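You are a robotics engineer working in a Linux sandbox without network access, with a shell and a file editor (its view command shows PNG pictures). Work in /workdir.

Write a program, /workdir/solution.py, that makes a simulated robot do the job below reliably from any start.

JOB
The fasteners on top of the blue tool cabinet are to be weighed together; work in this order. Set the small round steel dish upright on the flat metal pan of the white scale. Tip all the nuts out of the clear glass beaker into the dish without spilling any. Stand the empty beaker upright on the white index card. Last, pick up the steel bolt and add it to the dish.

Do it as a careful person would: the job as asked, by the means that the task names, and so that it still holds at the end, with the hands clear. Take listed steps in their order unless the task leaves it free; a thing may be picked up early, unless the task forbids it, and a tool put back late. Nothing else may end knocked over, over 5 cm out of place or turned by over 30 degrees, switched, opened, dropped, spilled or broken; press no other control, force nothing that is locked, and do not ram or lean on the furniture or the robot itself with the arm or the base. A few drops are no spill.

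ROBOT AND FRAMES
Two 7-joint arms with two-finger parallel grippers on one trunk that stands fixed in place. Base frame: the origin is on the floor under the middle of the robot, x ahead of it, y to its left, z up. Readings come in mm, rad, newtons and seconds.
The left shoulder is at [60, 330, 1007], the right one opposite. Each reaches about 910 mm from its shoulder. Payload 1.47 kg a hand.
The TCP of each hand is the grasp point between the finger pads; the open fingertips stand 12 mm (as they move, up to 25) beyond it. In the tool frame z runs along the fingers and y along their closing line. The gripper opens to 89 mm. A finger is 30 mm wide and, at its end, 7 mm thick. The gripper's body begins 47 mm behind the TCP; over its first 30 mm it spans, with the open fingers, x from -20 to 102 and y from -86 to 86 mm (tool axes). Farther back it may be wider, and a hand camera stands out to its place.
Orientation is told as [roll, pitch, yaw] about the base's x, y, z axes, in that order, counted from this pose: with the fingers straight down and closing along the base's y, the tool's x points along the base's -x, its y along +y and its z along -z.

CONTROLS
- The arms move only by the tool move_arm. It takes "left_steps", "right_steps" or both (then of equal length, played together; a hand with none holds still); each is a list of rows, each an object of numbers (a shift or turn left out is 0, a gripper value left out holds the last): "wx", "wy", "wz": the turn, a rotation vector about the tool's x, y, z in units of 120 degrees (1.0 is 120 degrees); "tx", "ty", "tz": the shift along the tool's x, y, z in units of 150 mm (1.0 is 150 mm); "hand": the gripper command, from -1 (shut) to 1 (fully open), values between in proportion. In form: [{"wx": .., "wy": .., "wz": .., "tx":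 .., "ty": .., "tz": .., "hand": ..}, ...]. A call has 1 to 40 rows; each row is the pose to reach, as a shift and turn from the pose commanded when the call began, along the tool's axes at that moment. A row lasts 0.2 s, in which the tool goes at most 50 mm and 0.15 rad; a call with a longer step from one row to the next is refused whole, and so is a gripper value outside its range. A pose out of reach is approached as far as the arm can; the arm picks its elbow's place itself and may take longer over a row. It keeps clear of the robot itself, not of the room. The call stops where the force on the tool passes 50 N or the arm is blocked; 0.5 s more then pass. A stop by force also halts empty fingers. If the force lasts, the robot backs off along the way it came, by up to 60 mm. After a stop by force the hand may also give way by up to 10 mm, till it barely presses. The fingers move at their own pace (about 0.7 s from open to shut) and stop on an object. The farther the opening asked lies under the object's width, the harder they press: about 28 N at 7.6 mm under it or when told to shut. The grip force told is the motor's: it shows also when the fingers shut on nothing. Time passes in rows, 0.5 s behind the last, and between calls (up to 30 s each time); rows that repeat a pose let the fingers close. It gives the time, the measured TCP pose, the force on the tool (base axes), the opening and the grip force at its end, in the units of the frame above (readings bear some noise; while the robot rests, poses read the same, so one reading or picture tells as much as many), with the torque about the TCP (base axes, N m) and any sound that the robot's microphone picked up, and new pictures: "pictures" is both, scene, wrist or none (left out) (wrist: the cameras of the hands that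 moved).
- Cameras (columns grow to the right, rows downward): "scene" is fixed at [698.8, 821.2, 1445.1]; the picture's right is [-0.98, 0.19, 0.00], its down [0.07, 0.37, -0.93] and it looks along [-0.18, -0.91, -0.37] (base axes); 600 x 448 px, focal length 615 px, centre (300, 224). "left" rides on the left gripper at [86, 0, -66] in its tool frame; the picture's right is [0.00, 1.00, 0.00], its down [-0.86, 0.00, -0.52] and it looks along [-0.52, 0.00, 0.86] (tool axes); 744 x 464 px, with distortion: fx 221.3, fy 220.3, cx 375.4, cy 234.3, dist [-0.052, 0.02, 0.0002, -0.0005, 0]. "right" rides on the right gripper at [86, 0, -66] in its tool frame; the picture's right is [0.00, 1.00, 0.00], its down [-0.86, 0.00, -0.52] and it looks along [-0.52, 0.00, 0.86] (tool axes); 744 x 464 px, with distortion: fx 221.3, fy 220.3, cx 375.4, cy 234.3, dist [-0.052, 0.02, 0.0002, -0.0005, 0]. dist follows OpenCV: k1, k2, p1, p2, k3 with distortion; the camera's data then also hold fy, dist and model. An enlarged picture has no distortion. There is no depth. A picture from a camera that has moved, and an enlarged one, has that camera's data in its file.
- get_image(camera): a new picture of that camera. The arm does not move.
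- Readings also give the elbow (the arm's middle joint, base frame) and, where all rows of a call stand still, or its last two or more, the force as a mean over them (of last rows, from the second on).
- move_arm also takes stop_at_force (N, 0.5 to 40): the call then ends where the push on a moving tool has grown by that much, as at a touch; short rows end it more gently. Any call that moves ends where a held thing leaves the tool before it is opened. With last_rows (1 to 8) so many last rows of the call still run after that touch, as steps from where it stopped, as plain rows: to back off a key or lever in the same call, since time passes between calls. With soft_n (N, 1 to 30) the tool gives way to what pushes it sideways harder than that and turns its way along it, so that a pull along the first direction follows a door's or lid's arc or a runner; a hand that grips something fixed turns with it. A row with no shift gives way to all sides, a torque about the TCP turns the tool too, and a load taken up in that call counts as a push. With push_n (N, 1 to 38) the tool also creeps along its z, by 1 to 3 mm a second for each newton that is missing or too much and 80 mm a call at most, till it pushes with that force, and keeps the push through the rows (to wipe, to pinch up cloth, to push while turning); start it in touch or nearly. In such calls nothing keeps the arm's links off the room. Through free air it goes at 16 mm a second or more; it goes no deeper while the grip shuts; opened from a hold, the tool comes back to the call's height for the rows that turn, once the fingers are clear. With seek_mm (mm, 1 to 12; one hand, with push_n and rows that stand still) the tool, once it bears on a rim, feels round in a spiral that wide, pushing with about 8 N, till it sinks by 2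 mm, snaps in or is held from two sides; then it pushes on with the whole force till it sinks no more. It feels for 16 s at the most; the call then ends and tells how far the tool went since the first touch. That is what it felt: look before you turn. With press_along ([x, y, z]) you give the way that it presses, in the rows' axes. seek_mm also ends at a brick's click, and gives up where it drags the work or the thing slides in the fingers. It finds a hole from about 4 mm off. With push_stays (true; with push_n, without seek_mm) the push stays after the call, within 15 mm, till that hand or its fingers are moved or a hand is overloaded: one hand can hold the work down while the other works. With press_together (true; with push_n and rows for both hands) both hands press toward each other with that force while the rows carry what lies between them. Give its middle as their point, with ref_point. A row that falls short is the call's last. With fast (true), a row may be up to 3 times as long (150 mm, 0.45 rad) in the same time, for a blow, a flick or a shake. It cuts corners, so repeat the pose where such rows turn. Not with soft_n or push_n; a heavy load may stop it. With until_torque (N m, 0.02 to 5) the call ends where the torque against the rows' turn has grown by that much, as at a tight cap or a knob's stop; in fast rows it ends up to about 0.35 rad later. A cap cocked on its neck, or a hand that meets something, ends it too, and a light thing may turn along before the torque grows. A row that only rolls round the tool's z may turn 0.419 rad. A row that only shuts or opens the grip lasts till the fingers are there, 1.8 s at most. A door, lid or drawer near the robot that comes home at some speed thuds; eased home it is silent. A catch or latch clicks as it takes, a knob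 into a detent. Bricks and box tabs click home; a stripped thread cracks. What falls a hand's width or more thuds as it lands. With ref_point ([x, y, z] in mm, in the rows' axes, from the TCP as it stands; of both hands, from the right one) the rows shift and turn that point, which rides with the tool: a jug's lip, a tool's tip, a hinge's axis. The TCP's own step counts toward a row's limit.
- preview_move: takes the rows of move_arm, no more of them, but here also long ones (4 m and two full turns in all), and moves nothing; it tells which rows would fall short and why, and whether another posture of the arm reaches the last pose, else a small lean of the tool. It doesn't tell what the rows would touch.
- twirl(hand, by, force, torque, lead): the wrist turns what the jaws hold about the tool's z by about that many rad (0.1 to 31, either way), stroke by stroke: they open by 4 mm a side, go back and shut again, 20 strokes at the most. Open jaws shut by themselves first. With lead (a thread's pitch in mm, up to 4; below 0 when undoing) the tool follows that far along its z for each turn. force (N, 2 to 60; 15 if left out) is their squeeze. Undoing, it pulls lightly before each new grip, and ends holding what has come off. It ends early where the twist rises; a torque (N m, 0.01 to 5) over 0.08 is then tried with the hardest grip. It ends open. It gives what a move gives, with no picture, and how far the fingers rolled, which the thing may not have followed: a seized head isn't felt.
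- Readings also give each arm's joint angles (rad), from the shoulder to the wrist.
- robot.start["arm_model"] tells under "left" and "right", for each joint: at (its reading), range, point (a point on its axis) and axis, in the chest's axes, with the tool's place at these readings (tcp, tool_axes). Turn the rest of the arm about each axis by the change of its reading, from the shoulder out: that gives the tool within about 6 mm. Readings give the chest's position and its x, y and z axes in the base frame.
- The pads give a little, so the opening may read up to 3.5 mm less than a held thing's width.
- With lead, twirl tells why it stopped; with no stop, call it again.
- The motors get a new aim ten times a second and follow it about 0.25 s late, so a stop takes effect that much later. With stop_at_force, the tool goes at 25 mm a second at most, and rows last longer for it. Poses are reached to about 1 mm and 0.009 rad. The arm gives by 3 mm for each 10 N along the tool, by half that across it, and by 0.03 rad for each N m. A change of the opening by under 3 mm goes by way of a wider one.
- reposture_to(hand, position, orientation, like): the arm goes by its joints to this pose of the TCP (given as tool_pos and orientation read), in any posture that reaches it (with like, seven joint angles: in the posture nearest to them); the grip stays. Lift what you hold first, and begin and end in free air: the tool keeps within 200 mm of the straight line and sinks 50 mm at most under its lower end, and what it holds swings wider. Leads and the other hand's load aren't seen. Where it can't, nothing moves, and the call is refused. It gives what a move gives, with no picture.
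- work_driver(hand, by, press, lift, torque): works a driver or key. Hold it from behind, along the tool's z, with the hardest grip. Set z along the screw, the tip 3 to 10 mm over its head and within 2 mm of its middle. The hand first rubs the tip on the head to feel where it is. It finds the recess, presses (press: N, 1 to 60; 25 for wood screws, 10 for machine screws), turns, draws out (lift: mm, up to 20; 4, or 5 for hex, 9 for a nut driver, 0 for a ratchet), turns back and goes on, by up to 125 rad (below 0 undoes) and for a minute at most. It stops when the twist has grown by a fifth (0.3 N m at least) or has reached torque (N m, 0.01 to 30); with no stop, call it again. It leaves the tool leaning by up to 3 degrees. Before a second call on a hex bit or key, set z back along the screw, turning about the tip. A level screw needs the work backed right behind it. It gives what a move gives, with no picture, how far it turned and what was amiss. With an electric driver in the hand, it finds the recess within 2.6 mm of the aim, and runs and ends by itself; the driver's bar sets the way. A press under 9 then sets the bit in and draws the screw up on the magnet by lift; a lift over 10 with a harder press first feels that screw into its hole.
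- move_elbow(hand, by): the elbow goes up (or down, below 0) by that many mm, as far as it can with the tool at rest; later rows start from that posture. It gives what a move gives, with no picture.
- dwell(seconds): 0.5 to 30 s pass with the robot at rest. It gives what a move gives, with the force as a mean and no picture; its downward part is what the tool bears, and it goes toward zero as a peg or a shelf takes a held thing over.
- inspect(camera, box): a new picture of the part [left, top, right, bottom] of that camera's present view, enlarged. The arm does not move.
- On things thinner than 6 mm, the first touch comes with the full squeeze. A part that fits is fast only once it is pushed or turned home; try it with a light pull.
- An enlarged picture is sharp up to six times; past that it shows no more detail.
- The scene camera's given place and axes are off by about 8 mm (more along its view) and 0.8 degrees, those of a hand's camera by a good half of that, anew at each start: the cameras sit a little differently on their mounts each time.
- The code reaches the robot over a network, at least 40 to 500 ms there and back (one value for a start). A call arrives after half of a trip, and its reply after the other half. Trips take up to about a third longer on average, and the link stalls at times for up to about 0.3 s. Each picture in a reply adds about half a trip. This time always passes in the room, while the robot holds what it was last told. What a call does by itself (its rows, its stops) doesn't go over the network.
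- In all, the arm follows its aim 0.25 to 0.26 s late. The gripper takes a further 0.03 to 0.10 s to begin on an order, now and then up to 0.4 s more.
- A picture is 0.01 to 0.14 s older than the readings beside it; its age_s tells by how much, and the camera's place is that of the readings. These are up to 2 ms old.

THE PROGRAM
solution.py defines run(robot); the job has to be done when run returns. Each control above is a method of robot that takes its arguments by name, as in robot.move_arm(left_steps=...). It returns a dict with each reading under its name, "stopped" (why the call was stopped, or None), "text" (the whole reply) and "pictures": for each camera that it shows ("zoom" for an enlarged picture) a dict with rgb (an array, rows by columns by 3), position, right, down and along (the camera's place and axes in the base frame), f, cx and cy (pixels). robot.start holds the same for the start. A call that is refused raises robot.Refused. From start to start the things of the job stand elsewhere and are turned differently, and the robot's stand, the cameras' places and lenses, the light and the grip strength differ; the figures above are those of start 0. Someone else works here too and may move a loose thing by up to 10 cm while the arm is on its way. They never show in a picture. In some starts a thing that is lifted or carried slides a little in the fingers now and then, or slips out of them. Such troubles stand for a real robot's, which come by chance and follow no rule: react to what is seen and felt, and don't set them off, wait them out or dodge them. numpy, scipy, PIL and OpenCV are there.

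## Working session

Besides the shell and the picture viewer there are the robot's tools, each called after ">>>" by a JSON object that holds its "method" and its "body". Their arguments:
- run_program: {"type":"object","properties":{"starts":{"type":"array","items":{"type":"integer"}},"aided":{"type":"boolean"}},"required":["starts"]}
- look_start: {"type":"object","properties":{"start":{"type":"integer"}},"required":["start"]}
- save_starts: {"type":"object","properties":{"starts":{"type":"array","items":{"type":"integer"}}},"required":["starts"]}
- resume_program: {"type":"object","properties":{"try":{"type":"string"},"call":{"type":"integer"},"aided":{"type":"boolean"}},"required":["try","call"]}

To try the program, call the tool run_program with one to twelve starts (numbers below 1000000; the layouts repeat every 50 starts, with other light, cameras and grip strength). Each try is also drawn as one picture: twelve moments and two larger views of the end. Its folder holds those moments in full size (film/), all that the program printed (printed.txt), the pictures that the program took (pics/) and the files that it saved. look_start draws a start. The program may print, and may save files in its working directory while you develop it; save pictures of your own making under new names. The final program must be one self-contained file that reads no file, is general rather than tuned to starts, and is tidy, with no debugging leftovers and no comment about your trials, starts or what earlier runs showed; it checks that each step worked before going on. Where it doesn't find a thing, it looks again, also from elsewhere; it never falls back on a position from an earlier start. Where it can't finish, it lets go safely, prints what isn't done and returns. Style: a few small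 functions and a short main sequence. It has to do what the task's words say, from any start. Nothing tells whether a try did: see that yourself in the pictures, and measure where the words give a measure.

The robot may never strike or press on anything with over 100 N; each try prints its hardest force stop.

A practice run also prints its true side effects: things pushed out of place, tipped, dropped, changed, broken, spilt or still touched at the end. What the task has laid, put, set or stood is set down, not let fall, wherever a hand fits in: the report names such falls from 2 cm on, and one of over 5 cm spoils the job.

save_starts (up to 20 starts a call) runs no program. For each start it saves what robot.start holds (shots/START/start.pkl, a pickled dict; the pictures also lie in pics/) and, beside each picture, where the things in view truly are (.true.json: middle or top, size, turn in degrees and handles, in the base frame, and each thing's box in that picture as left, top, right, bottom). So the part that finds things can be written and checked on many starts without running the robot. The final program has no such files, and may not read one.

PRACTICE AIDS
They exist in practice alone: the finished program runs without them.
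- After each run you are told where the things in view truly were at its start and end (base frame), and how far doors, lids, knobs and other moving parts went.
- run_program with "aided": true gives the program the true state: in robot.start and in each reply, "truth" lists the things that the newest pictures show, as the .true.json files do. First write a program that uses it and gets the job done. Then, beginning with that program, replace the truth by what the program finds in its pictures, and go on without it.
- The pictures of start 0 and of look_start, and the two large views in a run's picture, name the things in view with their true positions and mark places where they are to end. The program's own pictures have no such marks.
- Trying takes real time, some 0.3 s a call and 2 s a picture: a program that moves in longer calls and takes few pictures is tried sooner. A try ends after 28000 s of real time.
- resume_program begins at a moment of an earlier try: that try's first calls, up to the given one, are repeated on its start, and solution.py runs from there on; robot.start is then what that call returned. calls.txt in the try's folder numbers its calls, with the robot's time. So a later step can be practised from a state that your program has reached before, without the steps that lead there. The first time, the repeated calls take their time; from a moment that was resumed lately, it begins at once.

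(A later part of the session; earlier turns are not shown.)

```bash
cd /workdir && ls && cat dev/mk.sh && wc -l parts/*.py && ls runs 2>/dev/null | tail -5
```

```text
dev
final.py
old
parts
pics
runs
shots
solution.py
start0
cd /workdir
cat parts/a_geometry.py parts/b_plan.py parts/c_paths.py parts/d_vision.py parts/e_arm.py parts/f_job.py > final.py
if [ "$1" = final ]; then cp final.py solution.py; else cat final.py dev/g_log.py > solution.py; fi
python3 -m pyflakes final.py 2>/dev/null; python3 -c "import ast;ast.parse(open('solution.py').read())"; wc final.py; awk 'length>120' final.py
  114 parts/a_geometry.py
  161 parts/b_plan.py
  158 parts/c_paths.py
  358 parts/d_vision.py
  116 parts/e_arm.py
  270 parts/f_job.py
 1177 total
019_start48
020_start48
021_start148
021_start198
021_start98
```

```bash
cd /workdir && cat parts/f_job.py
```

```text
# ---------------------------------------------------------------- keeping track

THINGS, ROUNDS, CHECK_REACH = ("pan", "dish", "beaker", "card", "bolt"), 15, 130
SURVEY_VIEWS = [(-30, 60, -45, 330), (0, 45, 0, 330), (30, 60, 45, 370), (0, 75, 0, 260)]


class Cell:
    """The robot's arms and what is known of the things: world maps a name to the pose of its foot."""

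    def __init__(self, robot):
        readings = dict(robot.start)
        self.arms = [Arm(robot, hand, readings) for hand in HANDS]
        self.world = {}
        self.calibrated = self.poured = self.spilt = self.bolt_added = False

    def holder(self, name):
        return next((arm for arm in self.arms if arm.load == name), None)

    def rests(self, name, base, within):
        """Whether the thing has been seen on base, no farther than within from its middle."""
        known = name in self.world and base in self.world and not self.holder(name)
        return known and distance(self.world[name], self.world[base]) < within

    def bring(self, arm, posture):
        """Park the other arm, then give this one the posture."""
        for each in sorted(self.arms, key=lambda each: each is arm):
            each.rise()
            each.take_posture(posture if each is arm else PARKED)

    def check(self, name, picture):
        """Find a thing round its last known place; tells how far from there it is."""
        before = self.world[name]
        if not find(name, [picture], self.world, before, CHECK_REACH):
            raise Trouble(f"the {name} is not to be seen where it should be")
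        return distance(before, self.world[name])


def find_cabinet(cell):
    """Look from where the hands are, or else from farther back; gives the pictures."""
    pictures = []
    for again in range(3):
        for arm in cell.arms:
            if again:
                arm.move(shift(-25, 0, 15) @ arm.pose @ turn(Y, 12))
            pictures.append(arm.look())
        if find("cabinet", pictures, cell.world, shift(400, 0, MAT), 500):
            return pictures
    raise Lost("the cabinet was not found")


def views(cell, target):
    """Pictures of target by both hands, from several sides."""
    for arm in cell.arms:
        for wish in SURVEY_VIEWS:
            posture = plan_view(arm.chain, arm.joints, cell.world, target, wish)
            if posture is not None:
                cell.bring(arm, posture)
                yield arm.look()


def sighted(cell, name, pictures):
    """Whether the pictures account for the thing; a bolt that is not on the mat may be in the dish."""
    if name == "bolt" and cell.bolt_added or find(name, pictures, cell.world, cell.world["cabinet"], 330):
        return True
    if name == "bolt" and cell.poured:
        cell.bolt_added = shows_bolt(pictures, cell.world["dish"])
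    return name == "bolt" and cell.bolt_added


def survey(cell):
    """Find the things on the cabinet, adding views from elsewhere while one is missing; gives that one, if any."""
    world = cell.world
    pictures = [] if "cabinet" in world else find_cabinet(cell)
    for side in (0, 150, -150):
        pictures += views(cell, world["cabinet"] @ shift(-40, side))
        if not cell.calibrated:
            calibrate(pictures, [arm.correction for arm in cell.arms])
            cell.calibrated = find("cabinet", pictures, world, world["cabinet"], 30)
        missing = next((name for name in THINGS if not sighted(cell, name, pictures)), None)
        if not missing:
            cell.spilt = cell.poured and shows_stray_nut(pictures, world)
            return None
    world.pop(missing, None)
    return missing


# ---------------------------------------------------------------- picking up and setting down

def approach(cell, arm, aside):
    """Close in on the thing stage by stage, looking each time that it is still in its place."""
    name, entry = arm.handling.name, aside @ arm.hold
    arm.move(cell.world[name] @ entry @ BACK_OFF, speed=150, width=arm.handling.opening)
    for away, allowed in ((55, 15), (28, 12), (8, 10)):
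        if cell.check(name, arm.look()) > allowed:
            raise Trouble(f"the {name} is no longer where it was")
        if arm.move(cell.world[name] @ entry @ shift(z=-away), speed=25, feel=True):
            raise Trouble(f"the fingers met something on their way to the {name}")
    if name == "bolt":
        return feel_for_bolt(arm, cell.world[name], aside)
    arm.move(cell.world[name] @ arm.hold, speed=15, feel=True)
    if cell.check(name, arm.look()) > 12:
        raise Trouble(f"the {name} is not between the open fingers")


def feel_for_bolt(arm, bolt, aside):
    """Touch the ground, rise by as much as the closing fingers reach out, and edge in as far as there is room."""
    if arm.move(shift(z=-10) @ bolt @ aside @ arm.hold, speed=10, feel=True):
        arm.move(shift(z=0.5 + fingertip(arm.handling.held[0]) - fingertip(arm.handling.opening)) @ arm.pose)
    arm.move(raised(bolt @ np.linalg.inv(aside) @ arm.hold, arm.pose[2, 3]), speed=10, feel=True)


def pick_up(cell, name, *routes):
    """Take the thing with the hand that is best placed for it and for the routes; gives that arm."""
    for arm in cell.arms:
        arm.rise()
    plans = [(plan, arm) for arm in cell.arms for handling in HANDLINGS if handling.name == name
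             if (plan := plan_pick(arm.chain, arm.joints, cell.world, handling, routes))]
    if not plans:
        raise Trouble(f"no hand has a clear way to the {name}")
    plan, arm = min(plans, key=lambda option: option[0].cost)
    arm.handling, arm.hold, arm.variants = plan.handling, plan.hold, plan.variants
    cell.bring(arm, plan.posture)
    approach(cell, arm, plan.aside)
    arm.trail = [raised(arm.pose @ np.linalg.inv(arm.hold), CARRY_HEIGHT)]
    arm.grip(0, name)
    if not plan.handling.held[0] < arm.width < plan.handling.held[1]:
        arm.grip(plan.handling.opening)
        raise Trouble(f"the fingers have not closed on the {name} as they should")
    arm.move(arm.trail[0] @ arm.hold, speed=70)
    return arm


def set_down(cell, arm, over, final, out):
    """Lower the load until it bears on something, let go, and draw the hand back."""
    name = arm.load
    arm.move(over, speed=60)
    if not any(arm.move(shift(z=z) @ final, speed=speed, feel=True) for z, speed in ((25, 25), (-20, 12))):
        raise Trouble(f"the {name} met no support")
    cell.world[name] = place_of(final @ np.linalg.inv(arm.hold))
    arm.grip(arm.handling.opening)
    arm.move(out, speed=75)


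def free_hands(cell):
    """Put what is held back where it was taken from, and bring both hands into free air."""
    for arm in cell.arms:
        if arm.load:
            arm.grip(0, arm.load)
            arm.move(raised(arm.pose, max(arm.pose[2, 3], (arm.trail[-1] @ arm.hold)[2, 3])))
            while arm.trail[1:]:
                arm.move(arm.trail[-1] @ arm.hold)
                arm.trail.pop()
            final = raised(arm.trail[0], cell.world[arm.load][2, 3]) @ arm.hold
            set_down(cell, arm, arm.trail[0] @ arm.hold, final, shift(z=60) @ final)
        arm.rise()


# ---------------------------------------------------------------- the job

def set_dish_on_scale(cell):
    arm = pick_up(cell, "dish", TO_PAN)
    arm.review_hold()
    arm.carry_along(cell.world, TO_PAN)
    arm.review_hold()
    set_down(cell, arm, *arm.route(cell.world, TO_PAN))
    cell.check("dish", arm.look())


def review_beaker(arm):
    """Make sure that the beaker is still held well below its rim; gives the picture."""
    picture = arm.review_hold()
    if arm.hold[2, 3] > BEAKER_HEIGHT - 15:
        raise Trouble("the beaker has slid too far down in the fingers")
    return picture


def pour_nuts(cell):
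    arm = pick_up(cell, "beaker", TO_POUR, TO_CARD)
    review_beaker(arm)
    arm.carry_along(cell.world, TO_POUR)
    review_beaker(arm)
    for stages in (slice(1, 3), slice(3, 4)):
        arm.move(*arm.route(cell.world, TO_POUR)[stages])
        moved = cell.check("dish", review_beaker(arm))
    if moved > 10 or set_dish_on_scale in steps_left(cell):
        raise Trouble("the dish is no longer where it was")
    poses = arm.route(cell.world, TO_POUR)
    for pose, spin in zip(poses[3:7], (30, 15, 4, 10)):
        arm.move(pose, spin=spin)
    nut_seen = True
    for way_back in (poses[7:-2], poses[-2:-1]):
        arm.move(*way_back)
        nut_seen &= shows_nut(arm.review_hold(), arm.pose @ np.linalg.inv(arm.hold))
    arm.move(arm.route(cell.world, TO_POUR)[-1])
    cell.poured = not nut_seen


def stand_beaker_on_card(cell):
    arm = cell.holder("beaker") or pick_up(cell, "beaker", TO_CARD)
    arm.review_hold()
    arm.carry_along(cell.world, TO_CARD)
    cell.check("card", arm.review_hold())
    set_down(cell, arm, *arm.route(cell.world, TO_CARD)[1:])
    picture = arm.look()
    cell.check("beaker", picture)
    cell.check("card", picture)


def add_bolt(cell):
    arm = pick_up(cell, "bolt", INTO_DISH)
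    arm.carry_along(cell.world, INTO_DISH)
    cell.check("dish", arm.look())
    set_down(cell, arm, *arm.route(cell.world, INTO_DISH))
    cell.bolt_added = shows_bolt([arm.look()], cell.world["dish"])


# What must have been found for each step. A thing needed only later may yet come out from behind another.
NEEDS = {set_dish_on_scale: THINGS[:3], pour_nuts: THINGS[:4], stand_beaker_on_card: THINGS[:4], add_bolt: THINGS}


def steps_left(cell):
    done = {set_dish_on_scale: cell.rests("dish", "pan", 45),
            pour_nuts: cell.poured,
            stand_beaker_on_card: cell.rests("beaker", "card", 15),
            add_bolt: cell.bolt_added}
    return [step for step in done if not done[step]]


def work_round(cell):
    """Look everything over and take the steps that are left; tells whether there were none."""
    free_hands(cell)
    missing = survey(cell)
    steps = steps_left(cell)
    for step in steps:
        if missing in NEEDS[step]:
            raise (Lost if step is steps[0] else Trouble)(f"the {missing} was not found")
        step(cell)
        if step in steps_left(cell):
            raise Trouble(f"{step.__name__} has not had its effect")
    return not steps


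def withdraw(cell):
    """Let go of what is still held and park both arms."""
    for _ in range(3):
        try:
            free_hands(cell)
            return cell.bring(None, PARKED)
        except Trouble as trouble:
            print("The hands are not cleared away yet:", trouble)


def run(robot):
    cell = Cell(robot)
    for _ in range(ROUNDS):
        try:
            if work_round(cell):
                break
        except Trouble as trouble:
            print("Looking again:", trouble)
        except Lost as lost:
            print("Giving up:", lost)
            break
    withdraw(cell)
    for step in steps_left(cell):
        print("Not done:", step.__name__.replace("_", " "))
    if cell.spilt:
        print("Not done as asked: a nut lies spilt beside the dish")
```

```bash
cd /workdir && cat parts/a_geometry.py parts/b_plan.py
```

```text
"""Weigh the fasteners: dish onto the scale, nuts into the dish, beaker onto the card, bolt into the dish.

Lengths are in mm, angles in degrees (joints in rad), poses are 4x4 matrices in the base frame.
"""
from collections import namedtuple
from copy import copy
from functools import partial
from itertools import combinations

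import cv2
import numpy as np
from scipy.optimize import least_squares
from scipy.spatial.transform import Rotation

HANDS = ("left", "right")
X, Y, Z = np.eye(3)
RANDOM = np.random.default_rng(0)

# Sizes of the things. MAT is the height of the cabinet's top; the other heights count from a thing's foot.
CABINET, CABINET_LIP, MAT = (458, 674), 12, 960
SCALE, PAN, PAN_HEIGHT, PAN_TO_SCALE = (295, 270), (229, 268), 70, 32
DISH_RADIUS, DISH_HEIGHT, DISH_FLOOR, DISH_FLARE = 73, 42, 14, 15
BEAKER_RADIUS, BEAKER_HEIGHT = 35.5, 95
CARD = (127, 76)
BOLT_LENGTH, BOLT_HEIGHT = 58, 17
OPEN = 89


# ---------------------------------------------------------------- geometry

def shift(x=0.0, y=0.0, z=0.0):
    """Translation; like turn, it takes arrays and then gives a stack of poses."""
    offset = np.stack(np.broadcast_arrays(x, y, z), -1)
    pose = np.tile(np.eye(4), offset.shape[:-1] + (1, 1))
    pose[..., :3, 3] = offset
    return pose


def turn(axis, degrees):
    vector = np.radians(degrees)[..., None] * axis
    pose = np.tile(np.eye(4), vector.shape[:-1] + (1, 1))
    pose[..., :3, :3] = Rotation.from_rotvec(vector).as_matrix()
    return pose


def place_of(pose):
    return shift(*np.moveaxis(pose[..., :3, 3], -1, 0))


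def carry(pose, points):
    return points @ np.swapaxes(pose[..., :3, :3], -1, -2) + pose[..., None, :3, 3]


def heading(vector):
    return np.degrees(np.arctan2(vector[..., 1], vector[..., 0]))


def gap(a, b):
    """Shift and rotation vector, in base axes, that lead from pose a to pose b."""
    spin = Rotation.from_matrix(b[..., :3, :3] @ np.swapaxes(a[..., :3, :3], -1, -2))
    return b[..., :3, 3] - a[..., :3, 3], spin.as_rotvec()


def between(a, b, count):
    """count evenly spaced poses after a, the last one being b."""
    move, spin = gap(a, b)
    poses = []
    for part in np.arange(1, count + 1) / count:
        pose = turn(spin, np.degrees(part)) @ a
        pose[..., :3, 3] = a[..., :3, 3] + part * move
        poses.append(pose)
    return poses


def grid(xs, ys, zs):
    return np.stack(np.meshgrid(xs, ys, zs, indexing="ij"), -1).reshape(-1, 3).astype(float)


def box_distance(points, pose, size):
    """Signed distance to a box that stands on pose."""
    local = (points - pose[:3, 3]) @ pose[:3, :3] - Z * size[2] / 2
    outside = np.abs(local) - np.divide(size, 2)
    return np.linalg.norm(np.maximum(outside, 0), axis=-1) + np.minimum(outside.max(-1), 0)


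def cylinder_distance(points, pose, radius, height):
    local = points - pose[:3, 3]
    side, top = np.hypot(local[..., 0], local[..., 1]) - radius, local[..., 2] - height
    return np.hypot(np.maximum(side, 0), np.maximum(top, 0)) + np.minimum(np.maximum(side, top), 0)


def distance(a, b):
    return np.linalg.norm(gap(a, b)[0], axis=-1)


def raised(pose, height):
    """pose, moved straight up or down to that height."""
    return shift(z=height - pose[..., 2, 3]) @ pose


FINGERS_DOWN = turn(Y, 180)


class Trouble(Exception):
    """A move or a look did not turn out as it should."""


class Refusal(Trouble):
    """The robot would not make a move."""


class Lost(Exception):
    """A thing is not to be seen from anywhere."""


# ---------------------------------------------------------------- planning

class Chain:
    """Kinematics of one arm, for many postures at once."""

    def __init__(self, start, hand):
        model = start["arm_model"][hand]
        self.zero, self.axes = np.array(model["at"]), np.array(model["axis"])
        self.low, self.high = np.array(model["range"]).T
        self.points = np.array(model["point"]) + start["chest position"]
        self.tool = shift(*np.add(model["tcp"], start["chest position"]))
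        self.tool[:3, :3] = np.transpose(model["tool_axes"])
        self.shoulder = self.points[0]
        self.sense = np.sign(self.axes[0, 2])

    def forward(self, joints):
        pose, points, axes = np.tile(np.eye(4), (len(joints), 1, 1)), [], []
        for j in range(7):
            points.append(carry(pose, self.points[j:j + 1])[:, 0])
            axes.append(pose[:, :3, :3] @ self.axes[j])
            swing = turn(self.axes[j], np.degrees(joints[:, j] - self.zero[j]))
            swing[:, :3, 3] = self.points[j] - swing[:, :3, :3] @ self.points[j]
            pose = pose @ swing
        return pose @ self.tool, np.stack(points, 1), np.stack(axes, 1)

    def follow(self, joints, goal, rounds=2):
        """The smallest joint motion towards goal; also the miss in mm and the joints' places."""
        for remaining in range(rounds, -1, -1):
            tool, points, axes = self.forward(joints)
            move, spin = gap(tool, goal)
            miss = np.hstack([move, 200 * spin])
            if not remaining:
                return joints, np.linalg.norm(miss, axis=1), points
            slope = np.concatenate([np.cross(axes, tool[:, None, :3, 3] - points), 200 * axes], 2)
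            step = (slope @ np.linalg.solve(slope.swapaxes(1, 2) @ slope + 60 * np.eye(6), miss[..., None]))[..., 0]
            joints = joints + step / np.maximum(1, np.abs(step).max(1, keepdims=True) / 0.5)

    def bearing(self, pose):
        return heading(pose[..., :3, 3] - self.shoulder)

    def posture(self, goal, swivel):
        """An elbow-up posture for goal, with the elbow swung aside by about swivel."""
        wrist = (goal @ shift(z=-WRIST_BEHIND))[:, :3, 3]
        joints = np.tile([0, -0.2, 0, 1.2, 0, 1.0, 0], (len(goal), 1))
        joints[:, 0] = self.sense * np.radians(heading(wrist - self.shoulder)) + np.radians(swivel)
        joints[:, 2] = -np.radians(swivel)
        tool = self.forward(joints)[0]
        joints[:, 6] = self.sense * (gap(tool, goal)[1] * tool[:, :3, 2]).sum(1)
        joints = self.follow(joints, goal, 9)[0]
        joints[:, ::2] = (joints[:, ::2] + np.pi) % (2 * np.pi) - np.pi
        return joints


WRIST_BEHIND, LINK_RADIUS, ARM_LENGTH = 247, 48, 649


def fingertip(width):
    """How far the fingertips stand beyond the TCP."""
    return 12 + 13 * np.sqrt(1 - min(width / OPEN, 1) ** 2)


def finger_points(width):
    sides = np.array([-1, 1])
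    return grid((-15, 0, 15), sides * (width / 2 + 8), fingertip(width) - np.array([0, 14, 28]))


def hand_points(width):
    """Points on the outline of the knuckles, the gripper's body and what is mounted on it."""
    sides = np.array([-1, 1])
    return np.vstack([
        grid((-14, 14), sides * (width / 2 + 24), [fingertip(width) - 42]),
        grid((-10, 10), sides * (width / 2 + 42), (-50, -75)),
        grid((-24, 24), (-48, -16, 16, 48), [-47]),
        grid((-36, 0, 36), (-57, 0, 57), (-85, -120, -150)),
        grid([-58], (-22, 22), (-78, -118)),
        grid((75, 104), (-14, 14), (-62, -95))])


def link_points(tool, joints):
    """Centres of balls that fill the arm from the elbow to the flange."""
    elbow, wrist = joints[:, 3], joints[:, 5]
    flange, knee = (tool @ shift(z=-175))[:, :3, 3], (tool @ shift(z=-WRIST_BEHIND))[:, :3, 3]
    forearm = [elbow + part * (wrist - elbow) for part in (0, 0.25, 0.5, 0.75, 1)]
    return np.stack(forearm + [(wrist + knee) / 2, knee, flange], 1)


def room_distance(points, world):
    """Distance to the mat, the wall behind, the box on that wall and what stands beside the cabinet."""
    x, y, z = np.moveaxis((points - world["cabinet"][:3, 3]) @ world["cabinet"][:3, :3], -1, 0)
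    depth, width = np.divide(CABINET, 2)
    return np.minimum.reduce([
        z, depth + 10 - x,
        np.maximum.reduce([80 - x, 380 - z, np.abs(y) - 190]),
        np.maximum.reduce([width + 70 - np.abs(y), z - 130, -120 - x])])


def things_distance(points, world, ignore):
    local = (points - world["cabinet"][:3, 3]) @ world["cabinet"][:3, :3]
    to_lip = np.min(np.divide(CABINET, 2) - 9 - np.abs(local[..., :2]), -1)
    distances = [np.maximum(to_lip, local[..., 2] - CABINET_LIP)]
    shapes = {
        "pan": lambda pose: box_distance(points, pose @ shift(PAN_TO_SCALE, 0, -PAN_HEIGHT), (*SCALE, PAN_HEIGHT)),
        "dish": lambda pose: cylinder_distance(points, pose, DISH_RADIUS + 2, DISH_HEIGHT),
        "beaker": lambda pose: cylinder_distance(points, pose, BEAKER_RADIUS + 3, BEAKER_HEIGHT),
        "bolt": lambda pose: box_distance(points, pose, (BOLT_LENGTH, 20, BOLT_HEIGHT))}
    distances += [shape(world[name]) for name, shape in shapes.items() if name in world and name not in ignore]
    return np.minimum.reduce(distances)


def clearance(tool, joints, world, width, ignore):
    """The least distance of fingers, hand and arm from all but the ignored things."""
    hand, links = carry(tool, hand_points(width)), link_points(tool, joints)
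    return np.minimum.reduce([
        things_distance(carry(tool, finger_points(width)), world, ignore).min(1) + 5,
        np.minimum(room_distance(hand, world), things_distance(hand, world, ignore)).min(1),
        np.minimum(room_distance(links, world), things_distance(links, world, ignore)).min(1) - LINK_RADIUS - 5])


Leg = namedtuple("Leg", "goals width ignore cost", defaults=((), 0))


def judge(chain, joints, legs, world, came_from=None):
    """Cost and least margin of each candidate path; came_from is a posture that is left by the joints."""
    tool, margins, cost = chain.forward(joints)[0], [], sum(leg.cost for leg in legs)
    for part in np.linspace(0.15, 0.85, 5) if came_from is not None else ():
        passing, points, _ = chain.forward(came_from + part * (joints - came_from))
        margins.append([clearance(passing, points, world, OPEN, ()) - 25] + [np.full(len(joints), 99)] * 3)
    for goals, width, ignore, _ in legs:
        for goal in goals:
            goal = np.broadcast_to(goal, tool.shape)
            move, spin = gap(tool, goal)
            steps = np.median(np.maximum(np.linalg.norm(move, axis=1) / 60, np.linalg.norm(spin, axis=1) / 0.2))
            for tool in between(tool, goal, int(steps) + 1):
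                before = joints
                joints, miss, points = chain.follow(joints, tool)
                cost = cost + np.abs(joints - before).sum(1)
                stretch = np.linalg.norm(points[:, 5] - chain.shoulder, axis=1)
                margins.append([
                    clearance(tool, points, world, width, ignore),
                    np.minimum(joints - chain.low, chain.high - joints).min(1) * 60,
                    np.minimum(ARM_LENGTH - stretch, stretch - 210) / 2,
                    10 - miss])
    shortfall = np.maximum(np.array([[25], [25], [20], [9]]) - margins, 0) ** 2
    return cost + (shortfall.max(0) / 15 + shortfall.sum(0) / 60).sum(0), np.min(margins, (0, 1))


def search(price, bounds, seeds=(), count=480):
    """Evolve the parameters within bounds that price likes best: (cost, parameters), or None if none is safe."""
    low, high = np.array(bounds, float).T
    params = np.vstack([RANDOM.uniform(low, high, (count, len(low))), *seeds])
    for spread in (0.1, 0.06, 0.03, None):
        cost, margin = price(*params.T)
        safe = margin > 4
        order = np.argsort(cost + 1000 * ~safe)
        if spread is None:
            return (cost[order[0]], params[order[0]]) if safe[order[0]] else None
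        best = params[order[:12]]
        noise = RANDOM.normal(0, spread, (count // 24, *best.shape)) * (high - low)
        params = np.vstack([best, *np.clip(best + noise, low, high)])
```

```bash
cd /workdir && cat parts/c_paths.py parts/e_arm.py
```

```text
# ---------------------------------------------------------------- grasps and routes
# A grasp gives the tool's pose in the thing's own frame (the "hold"). A route gives the legs
# along which a held thing goes on. The last arguments of both are left to the search.

# aside is the shift from the hold to where the hand comes down before it edges in.
Grasp = namedtuple("Grasp", "hold cost aside", defaults=(0, shift([0])))

BACK_OFF = shift(z=-90)
CARRY_HEIGHT, FREE_HEIGHT = MAT + 130, MAT + 220
# The beaker's tilt at each stage of the pour, and the height of its lip over the dish's rim.
POUR_STAGES = {0: 150, 25: 108, 45: 82, 75: 40, 90: 15, 103: 12, 118: 10}


def dish_grasp(facing, around, slant, side):
    """Pinch the flared wall, one finger inside and just over the floor."""
    wall = turn(Z, facing + 180 + around) @ shift(DISH_RADIUS - 1, 0, DISH_HEIGHT) @ turn(Y, DISH_FLARE)
    lean = turn(Z, np.copysign(90, side)) @ turn(Y, slant) @ FINGERS_DOWN
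    depth = -carry(lean, finger_points(0))[..., 2].min(-1)
    return Grasp(wall @ shift(z=depth - (DISH_HEIGHT - DISH_FLOOR - 3)) @ lean, np.maximum(slant - 20, 0) * 0.3)


def beaker_grasp(facing, around, slope):
    """Clasp the upper half from the side, the hand sloping down with its camera on top."""
    return Grasp(turn(Z, facing + around) @ shift(-5, 0, BEAKER_HEIGHT - 33) @ turn(Y, 90 + slope) @ turn(Z, 180))


def low_pinch(yaw, lean, slant, offset, width):
    """A grasp of that width with the fingertips just over the ground."""
    hold = turn(Z, yaw) @ shift(offset) @ turn(X, lean) @ turn(Y, slant) @ FINGERS_DOWN @ shift(z=-fingertip(width))
    lowest = carry(hold, finger_points(width + 10))[..., 2].min(-1)
    return Grasp(shift(z=1 - lowest) @ hold, (slant / 10) ** 2 + (offset / 4) ** 2 + (lowest / 2.5) ** 4)


def shank_grasp(_, side, slant, lean, offset):
    return low_pinch(180.0 * (side > 0), lean, slant, offset, 10)


def ends_grasp(_, side, slant, skew, offset):
    """Pinch the bolt by its ends, for where it lies along a wall and no finger fits in between."""
    yaw = np.copysign(90, side) + skew
    hold, cost, _ = low_pinch(yaw, 0, slant, offset, BOLT_LENGTH)
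    return Grasp(hold, cost + 20 + (skew / 10) ** 2, place_of(turn(Z, yaw) @ shift(offset)))


def carried(tool, hold):
    """The tool's pose straight above, with the held thing at the height at which it is carried."""
    return raised(tool @ np.linalg.inv(hold), CARRY_HEIGHT) @ hold


def upright(spot, hold, aim):
    """The tool's pose with the held thing upright on spot and the closing line across the heading aim."""
    return place_of(spot) @ turn(Z, aim + 90 - heading(hold[..., :3, 1])) @ hold


def route_to_pan(chain, world, hold, opening, aim, short):
    spot = place_of(world["pan"]) @ turn(Z, chain.bearing(world["pan"])) @ shift(-short)
    final = upright(spot, hold, chain.bearing(spot) + aim)
    return [Leg([carried(final, hold), final, final @ BACK_OFF], opening, ["dish"], short * 0.3)]


def pour_pose(dish, hold, tilt, aim, twist):
    """The tool's pose with the beaker's lip low over the dish.

    aim is the heading of the fingers; twist is the angle between them and the way the beaker tips.
    """
    lip = shift(-25, 0, DISH_HEIGHT + POUR_STAGES[tilt])
    beaker = lip @ turn(Y, tilt) @ shift(-BEAKER_RADIUS, 0, -BEAKER_HEIGHT)
    tool = beaker @ turn(Z, twist - heading(hold[..., :3, 2])) @ hold
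    return dish @ turn(Z, aim - heading(tool[..., :3, 2])) @ tool


def route_to_pour(chain, world, hold, _, side, first_twist, last_twist, aim):
    parts = np.interp(list(POUR_STAGES), (90, max(POUR_STAGES)), (0, 1))
    twists = [np.copysign(first_twist + part * (last_twist - first_twist), side) for part in parts]
    poses = [pour_pose(world["dish"], hold, tilt, chain.bearing(world["dish"]) + aim, twist)
             for tilt, twist in zip(POUR_STAGES, twists)]
    return [Leg(poses + poses[-2::-1], 2 * BEAKER_RADIUS + 4, ["beaker"])]


def route_to_card(chain, world, hold, opening, aim):
    """By way of a place short of the card, from where the camera sees all of it."""
    aim = aim + chain.bearing(world["card"])
    final = upright(world["card"], hold, aim + 180)
    short = upright(place_of(world["card"]) @ turn(Z, aim) @ shift(-120), hold, aim + 180)
    return [Leg([carried(short, hold), carried(final, hold), final, final @ BACK_OFF], opening, ["beaker"])]


def route_into_dish(chain, world, hold, opening, aim, tip):
    floor = world["dish"] @ shift(z=DISH_FLOOR + 25 * np.sin(np.radians(tip)))
    final = floor @ turn(Z, chain.bearing(floor)) @ turn(Y, -tip) @ upright(np.eye(4), hold, aim)
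    over = shift(z=65) @ final
    return [Leg([over], opening, ["bolt"], (tip / 7) ** 2), Leg([final, over], opening, ["bolt", "dish", "pan"])]


def staging(chain, hover):
    """A pose in free air, between the shoulder and hover, where the arm can change its posture."""
    out = (hover[..., :3, 3] - chain.shoulder)[..., :2]
    pull = out * np.minimum(520 / np.linalg.norm(out, axis=-1, keepdims=True) - 1, 0)
    return shift(*np.moveaxis(pull, -1, 0)) @ raised(hover, FREE_HEIGHT)


def view_pose(target, aim, slope, roll, away):
    """The fingers point at target, so that the hand's camera sees it just beyond them."""
    return place_of(target) @ turn(Z, aim) @ turn(Y, 90 + slope) @ turn(Z, 180 + roll) @ shift(z=-away)


Choice = namedtuple("Choice", "make bounds")
TO_PAN = Choice(route_to_pan, ((-180, 180), (0, 25)))
TO_POUR = Choice(route_to_pour, ((-1, 1), (25, 80), (25, 80), (-70, 70)))
TO_CARD = Choice(route_to_card, ((-110, 110),))
INTO_DISH = Choice(route_into_dish, ((-180, 180), (0, 35)))

# The ways to take the things: how far the fingers open for it, and between which widths they close on it.
Handling = namedtuple("Handling", "name opening held grasp")
HANDLINGS = [
    Handling("dish", 34, (1.5, 14), Choice(dish_grasp, ((-120, 120), (0, 50), (-1, 1)))),
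    Handling("beaker", OPEN, (62, 80), Choice(beaker_grasp, ((-110, 110), (20, 30)))),
    Handling("bolt", 28, (6, 22), Choice(shank_grasp, ((-1, 1), (-35, 45), (-12, 12), (-9, 9)))),
    Handling("bolt", 78, (46, 66), Choice(ends_grasp, ((-1, 1), (-35, 45), (-30, 30), (-15, 15))))]

Plan = namedtuple("Plan", "cost handling posture hold aside variants")


def plan_pick(chain, joints, world, handling, routes):
    """The best way to take a thing such that the routes can follow, or None."""
    name, opening, thing = handling.name, handling.opening, world[handling.name]
    choices = [handling.grasp, *routes]

    def path(swivel, *params):
        variants = dict(zip(choices, np.split(params, np.cumsum([len(choice.bounds) for choice in choices]))))
        hold, cost, aside = handling.grasp.make(chain.bearing(thing), *variants[handling.grasp])
        entry = thing @ aside @ hold
        stage = staging(chain, entry @ BACK_OFF)
        legs = [Leg([stage, entry @ BACK_OFF], opening, (), cost),
                Leg([entry, thing @ hold, carried(thing @ hold, hold)], opening, [name])]
        for route in routes:
            legs += route.make(chain, world, hold, opening, *variants[route])
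        return chain.posture(stage, swivel), legs, hold, aside, variants

    bounds = [(-50, 50)] + [bound for choice in choices for bound in choice.bounds]
    found = search(lambda *params: judge(chain, *path(*params)[:2], world, joints), bounds)
    if found:
        posture, _, hold, aside, variants = path(*found[1][:, None])
        return Plan(found[0], handling, posture, hold[0], aside[0], {route: variants[route][:, 0] for route in routes})


def plan_view(chain, joints, world, target, wish):
    """A reachable posture for a look at target, as near as may be to the wished (aim, slope, roll, away)."""
    def path(swivel, aim, slope, roll, away):
        pose = view_pose(target, chain.bearing(target) + aim, slope, roll, away)
        off = np.array([aim, 2 * slope, roll, away / 3]).T - np.multiply(wish, (1, 2, 1, 1 / 3))
        return chain.posture(pose, swivel), [Leg([pose], OPEN, (), (off ** 2).sum(1) / 20 + np.abs(swivel) / 10)]

    bounds = [(-40, 40), (-70, 70), (30, 85), (-90, 90), (200, 450)]
    found = search(lambda *params: judge(chain, *path(*params), world, joints), bounds, [(0, *wish)], 120)
    return path(*found[1][:, None])[0] if found else None



# ---------------------------------------------------------------- the arms

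PARKED = np.array([[-0.75, -0.85, 0, 2.1, 0, 1.6, 0]])
ROW_TIME, TOUCH, SHUT = 0.2, 3, 1.5


class Arm:
    """One arm with its camera. load names the held thing, trail lists the poses through which that has come."""

    def __init__(self, robot, hand, readings):
        self.robot, self.hand, self.readings = robot, hand, readings
        self.chain, self.correction = Chain(robot.start, hand), np.eye(4)
        self.load = self.handling = self.hold = self.variants = self.trail = None

    @property
    def pose(self):
        pose = shift(*self.readings[self.hand + "_tool_pos"])
        pose[:3, :3] = Rotation.from_euler("xyz", self.readings[self.hand + "_orientation"]).as_matrix()
        return pose @ FINGERS_DOWN

    @property
    def joints(self):
        return np.array([self.readings[self.hand + "_joint angles"]])

    @property
    def width(self):
        return self.readings[self.hand + "_gripper_width"]

    def call(self, control, **arguments):
        """Run a control and check the load; tells whether the move ended at the touch that was asked for."""
        try:
            reply = control(**arguments)
        except self.robot.Refused as refusal:
            raise Refusal(refusal) from None
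        self.readings.update(reply)
        stopped = reply["stopped"] or ""
        if self.load and self.width < SHUT:
            lost, self.load = self.load, None
            raise Trouble(f"the {lost} is not between the fingers")
        if stopped and "as much as was asked" not in stopped:
            raise Trouble(stopped)
        return bool(stopped)

    def move(self, *goals, speed=100, spin=30, width=None, feel=False):
        """Go through goals at speed mm/s and spin deg/s; with feel, end at a touch and tell whether there was one."""
        poses = [self.pose]
        for goal in goals:
            way, angle = np.linalg.norm(gap(poses[-1], goal), axis=1)
            poses += between(poses[-1], goal, int(max(way / speed, np.degrees(angle) / spin) / ROW_TIME) + 1)
        grip = {} if width is None else {"hand": 2 * width / OPEN - 1}
        guard = {"stop_at_force": TOUCH} if feel else {}
        for row in range(1, len(poses), 40):
            steps = np.linalg.inv(poses[row - 1]) @ np.array(poses[row:row + 40])
            values = np.hstack([steps[:, :3, 3] / 150, Rotation.from_matrix(steps[:, :3, :3]).as_rotvec(True) / 120])
            rows = [dict(zip(("tx", "ty", "tz", "wx", "wy", "wz"), step), **grip) for step in values.tolist()]
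            if self.call(self.robot.move_arm, **{self.hand + "_steps": rows}, **guard):
                return True
        way, angle = np.linalg.norm(gap(self.pose, poses[-1]), axis=1)
        if way > 9 or angle > 0.06:
            raise Trouble(f"the {self.hand} hand fell short of its goal")
        return False

    def grip(self, width, load=None):
        self.load = load
        self.call(self.robot.move_arm, **{self.hand + "_steps": [{"hand": 2 * width / OPEN - 1}]})

    def rise(self):
        """Bring the hand straight up from among the things, then back into free air."""
        if self.pose[2, 3] < FREE_HEIGHT - 20:
            above = raised(self.pose, max(self.pose[2, 3], FREE_HEIGHT - 50))
            self.move(above, staging(self.chain, above), speed=150)

    def take_posture(self, joints, halvings=2):
        """Go by the joints; where that is refused, try it in shorter stretches."""
        if np.abs(joints - self.joints).max() < 0.1:
            return
        pose = self.chain.forward(joints)[0][0]
        angles = Rotation.from_matrix((pose @ FINGERS_DOWN)[:3, :3]).as_euler("xyz")
        try:
            self.call(self.robot.reposture_to, hand=self.hand, position=pose[:3, 3].tolist(),
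                      orientation=angles.tolist(), like=joints[0].tolist())
        except Refusal:
            if not halvings:
                raise
            for goal in ((self.joints + joints) / 2, joints):
                self.take_posture(goal, halvings - 1)

    def look(self):
        """The camera's whole view, taken as an enlargement since that has no distortion."""
        rows, columns = self.robot.start["pictures"][self.hand]["rgb"].shape[:2]
        data = self.robot.inspect(camera=self.hand, box=[0, 0, columns, rows])["pictures"]["zoom"]
        return Picture(data, self.correction, [carry(self.pose, hull) for hull in gripper_hulls(self.width)])

    def review_hold(self):
        """Look how the load has shifted in the fingers; gives the picture."""
        picture = self.look()
        hold = see_hold(picture, self.load, self.pose, self.hold)
        if hold is None:
            raise Trouble(f"the {self.load} does not sit in the fingers as it should")
        self.hold = hold
        return picture

    def route(self, world, choice):
        """The poses of a planned route, for the things' present places and the present hold."""
        legs = choice.make(self.chain, world, self.hold, self.handling.opening, *self.variants[choice])
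        if judge(self.chain, self.joints, legs, world)[1][0] < 0:
            raise Trouble(f"no clear way on with the {self.load} in hand")
        return [goal for leg in legs for goal in leg.goals]

    def carry_along(self, world, choice):
        """Take the load to the beginning of a route."""
        goal = self.route(world, choice)[0]
        self.move(goal)
        self.trail.append(goal @ np.linalg.inv(self.hold))
```

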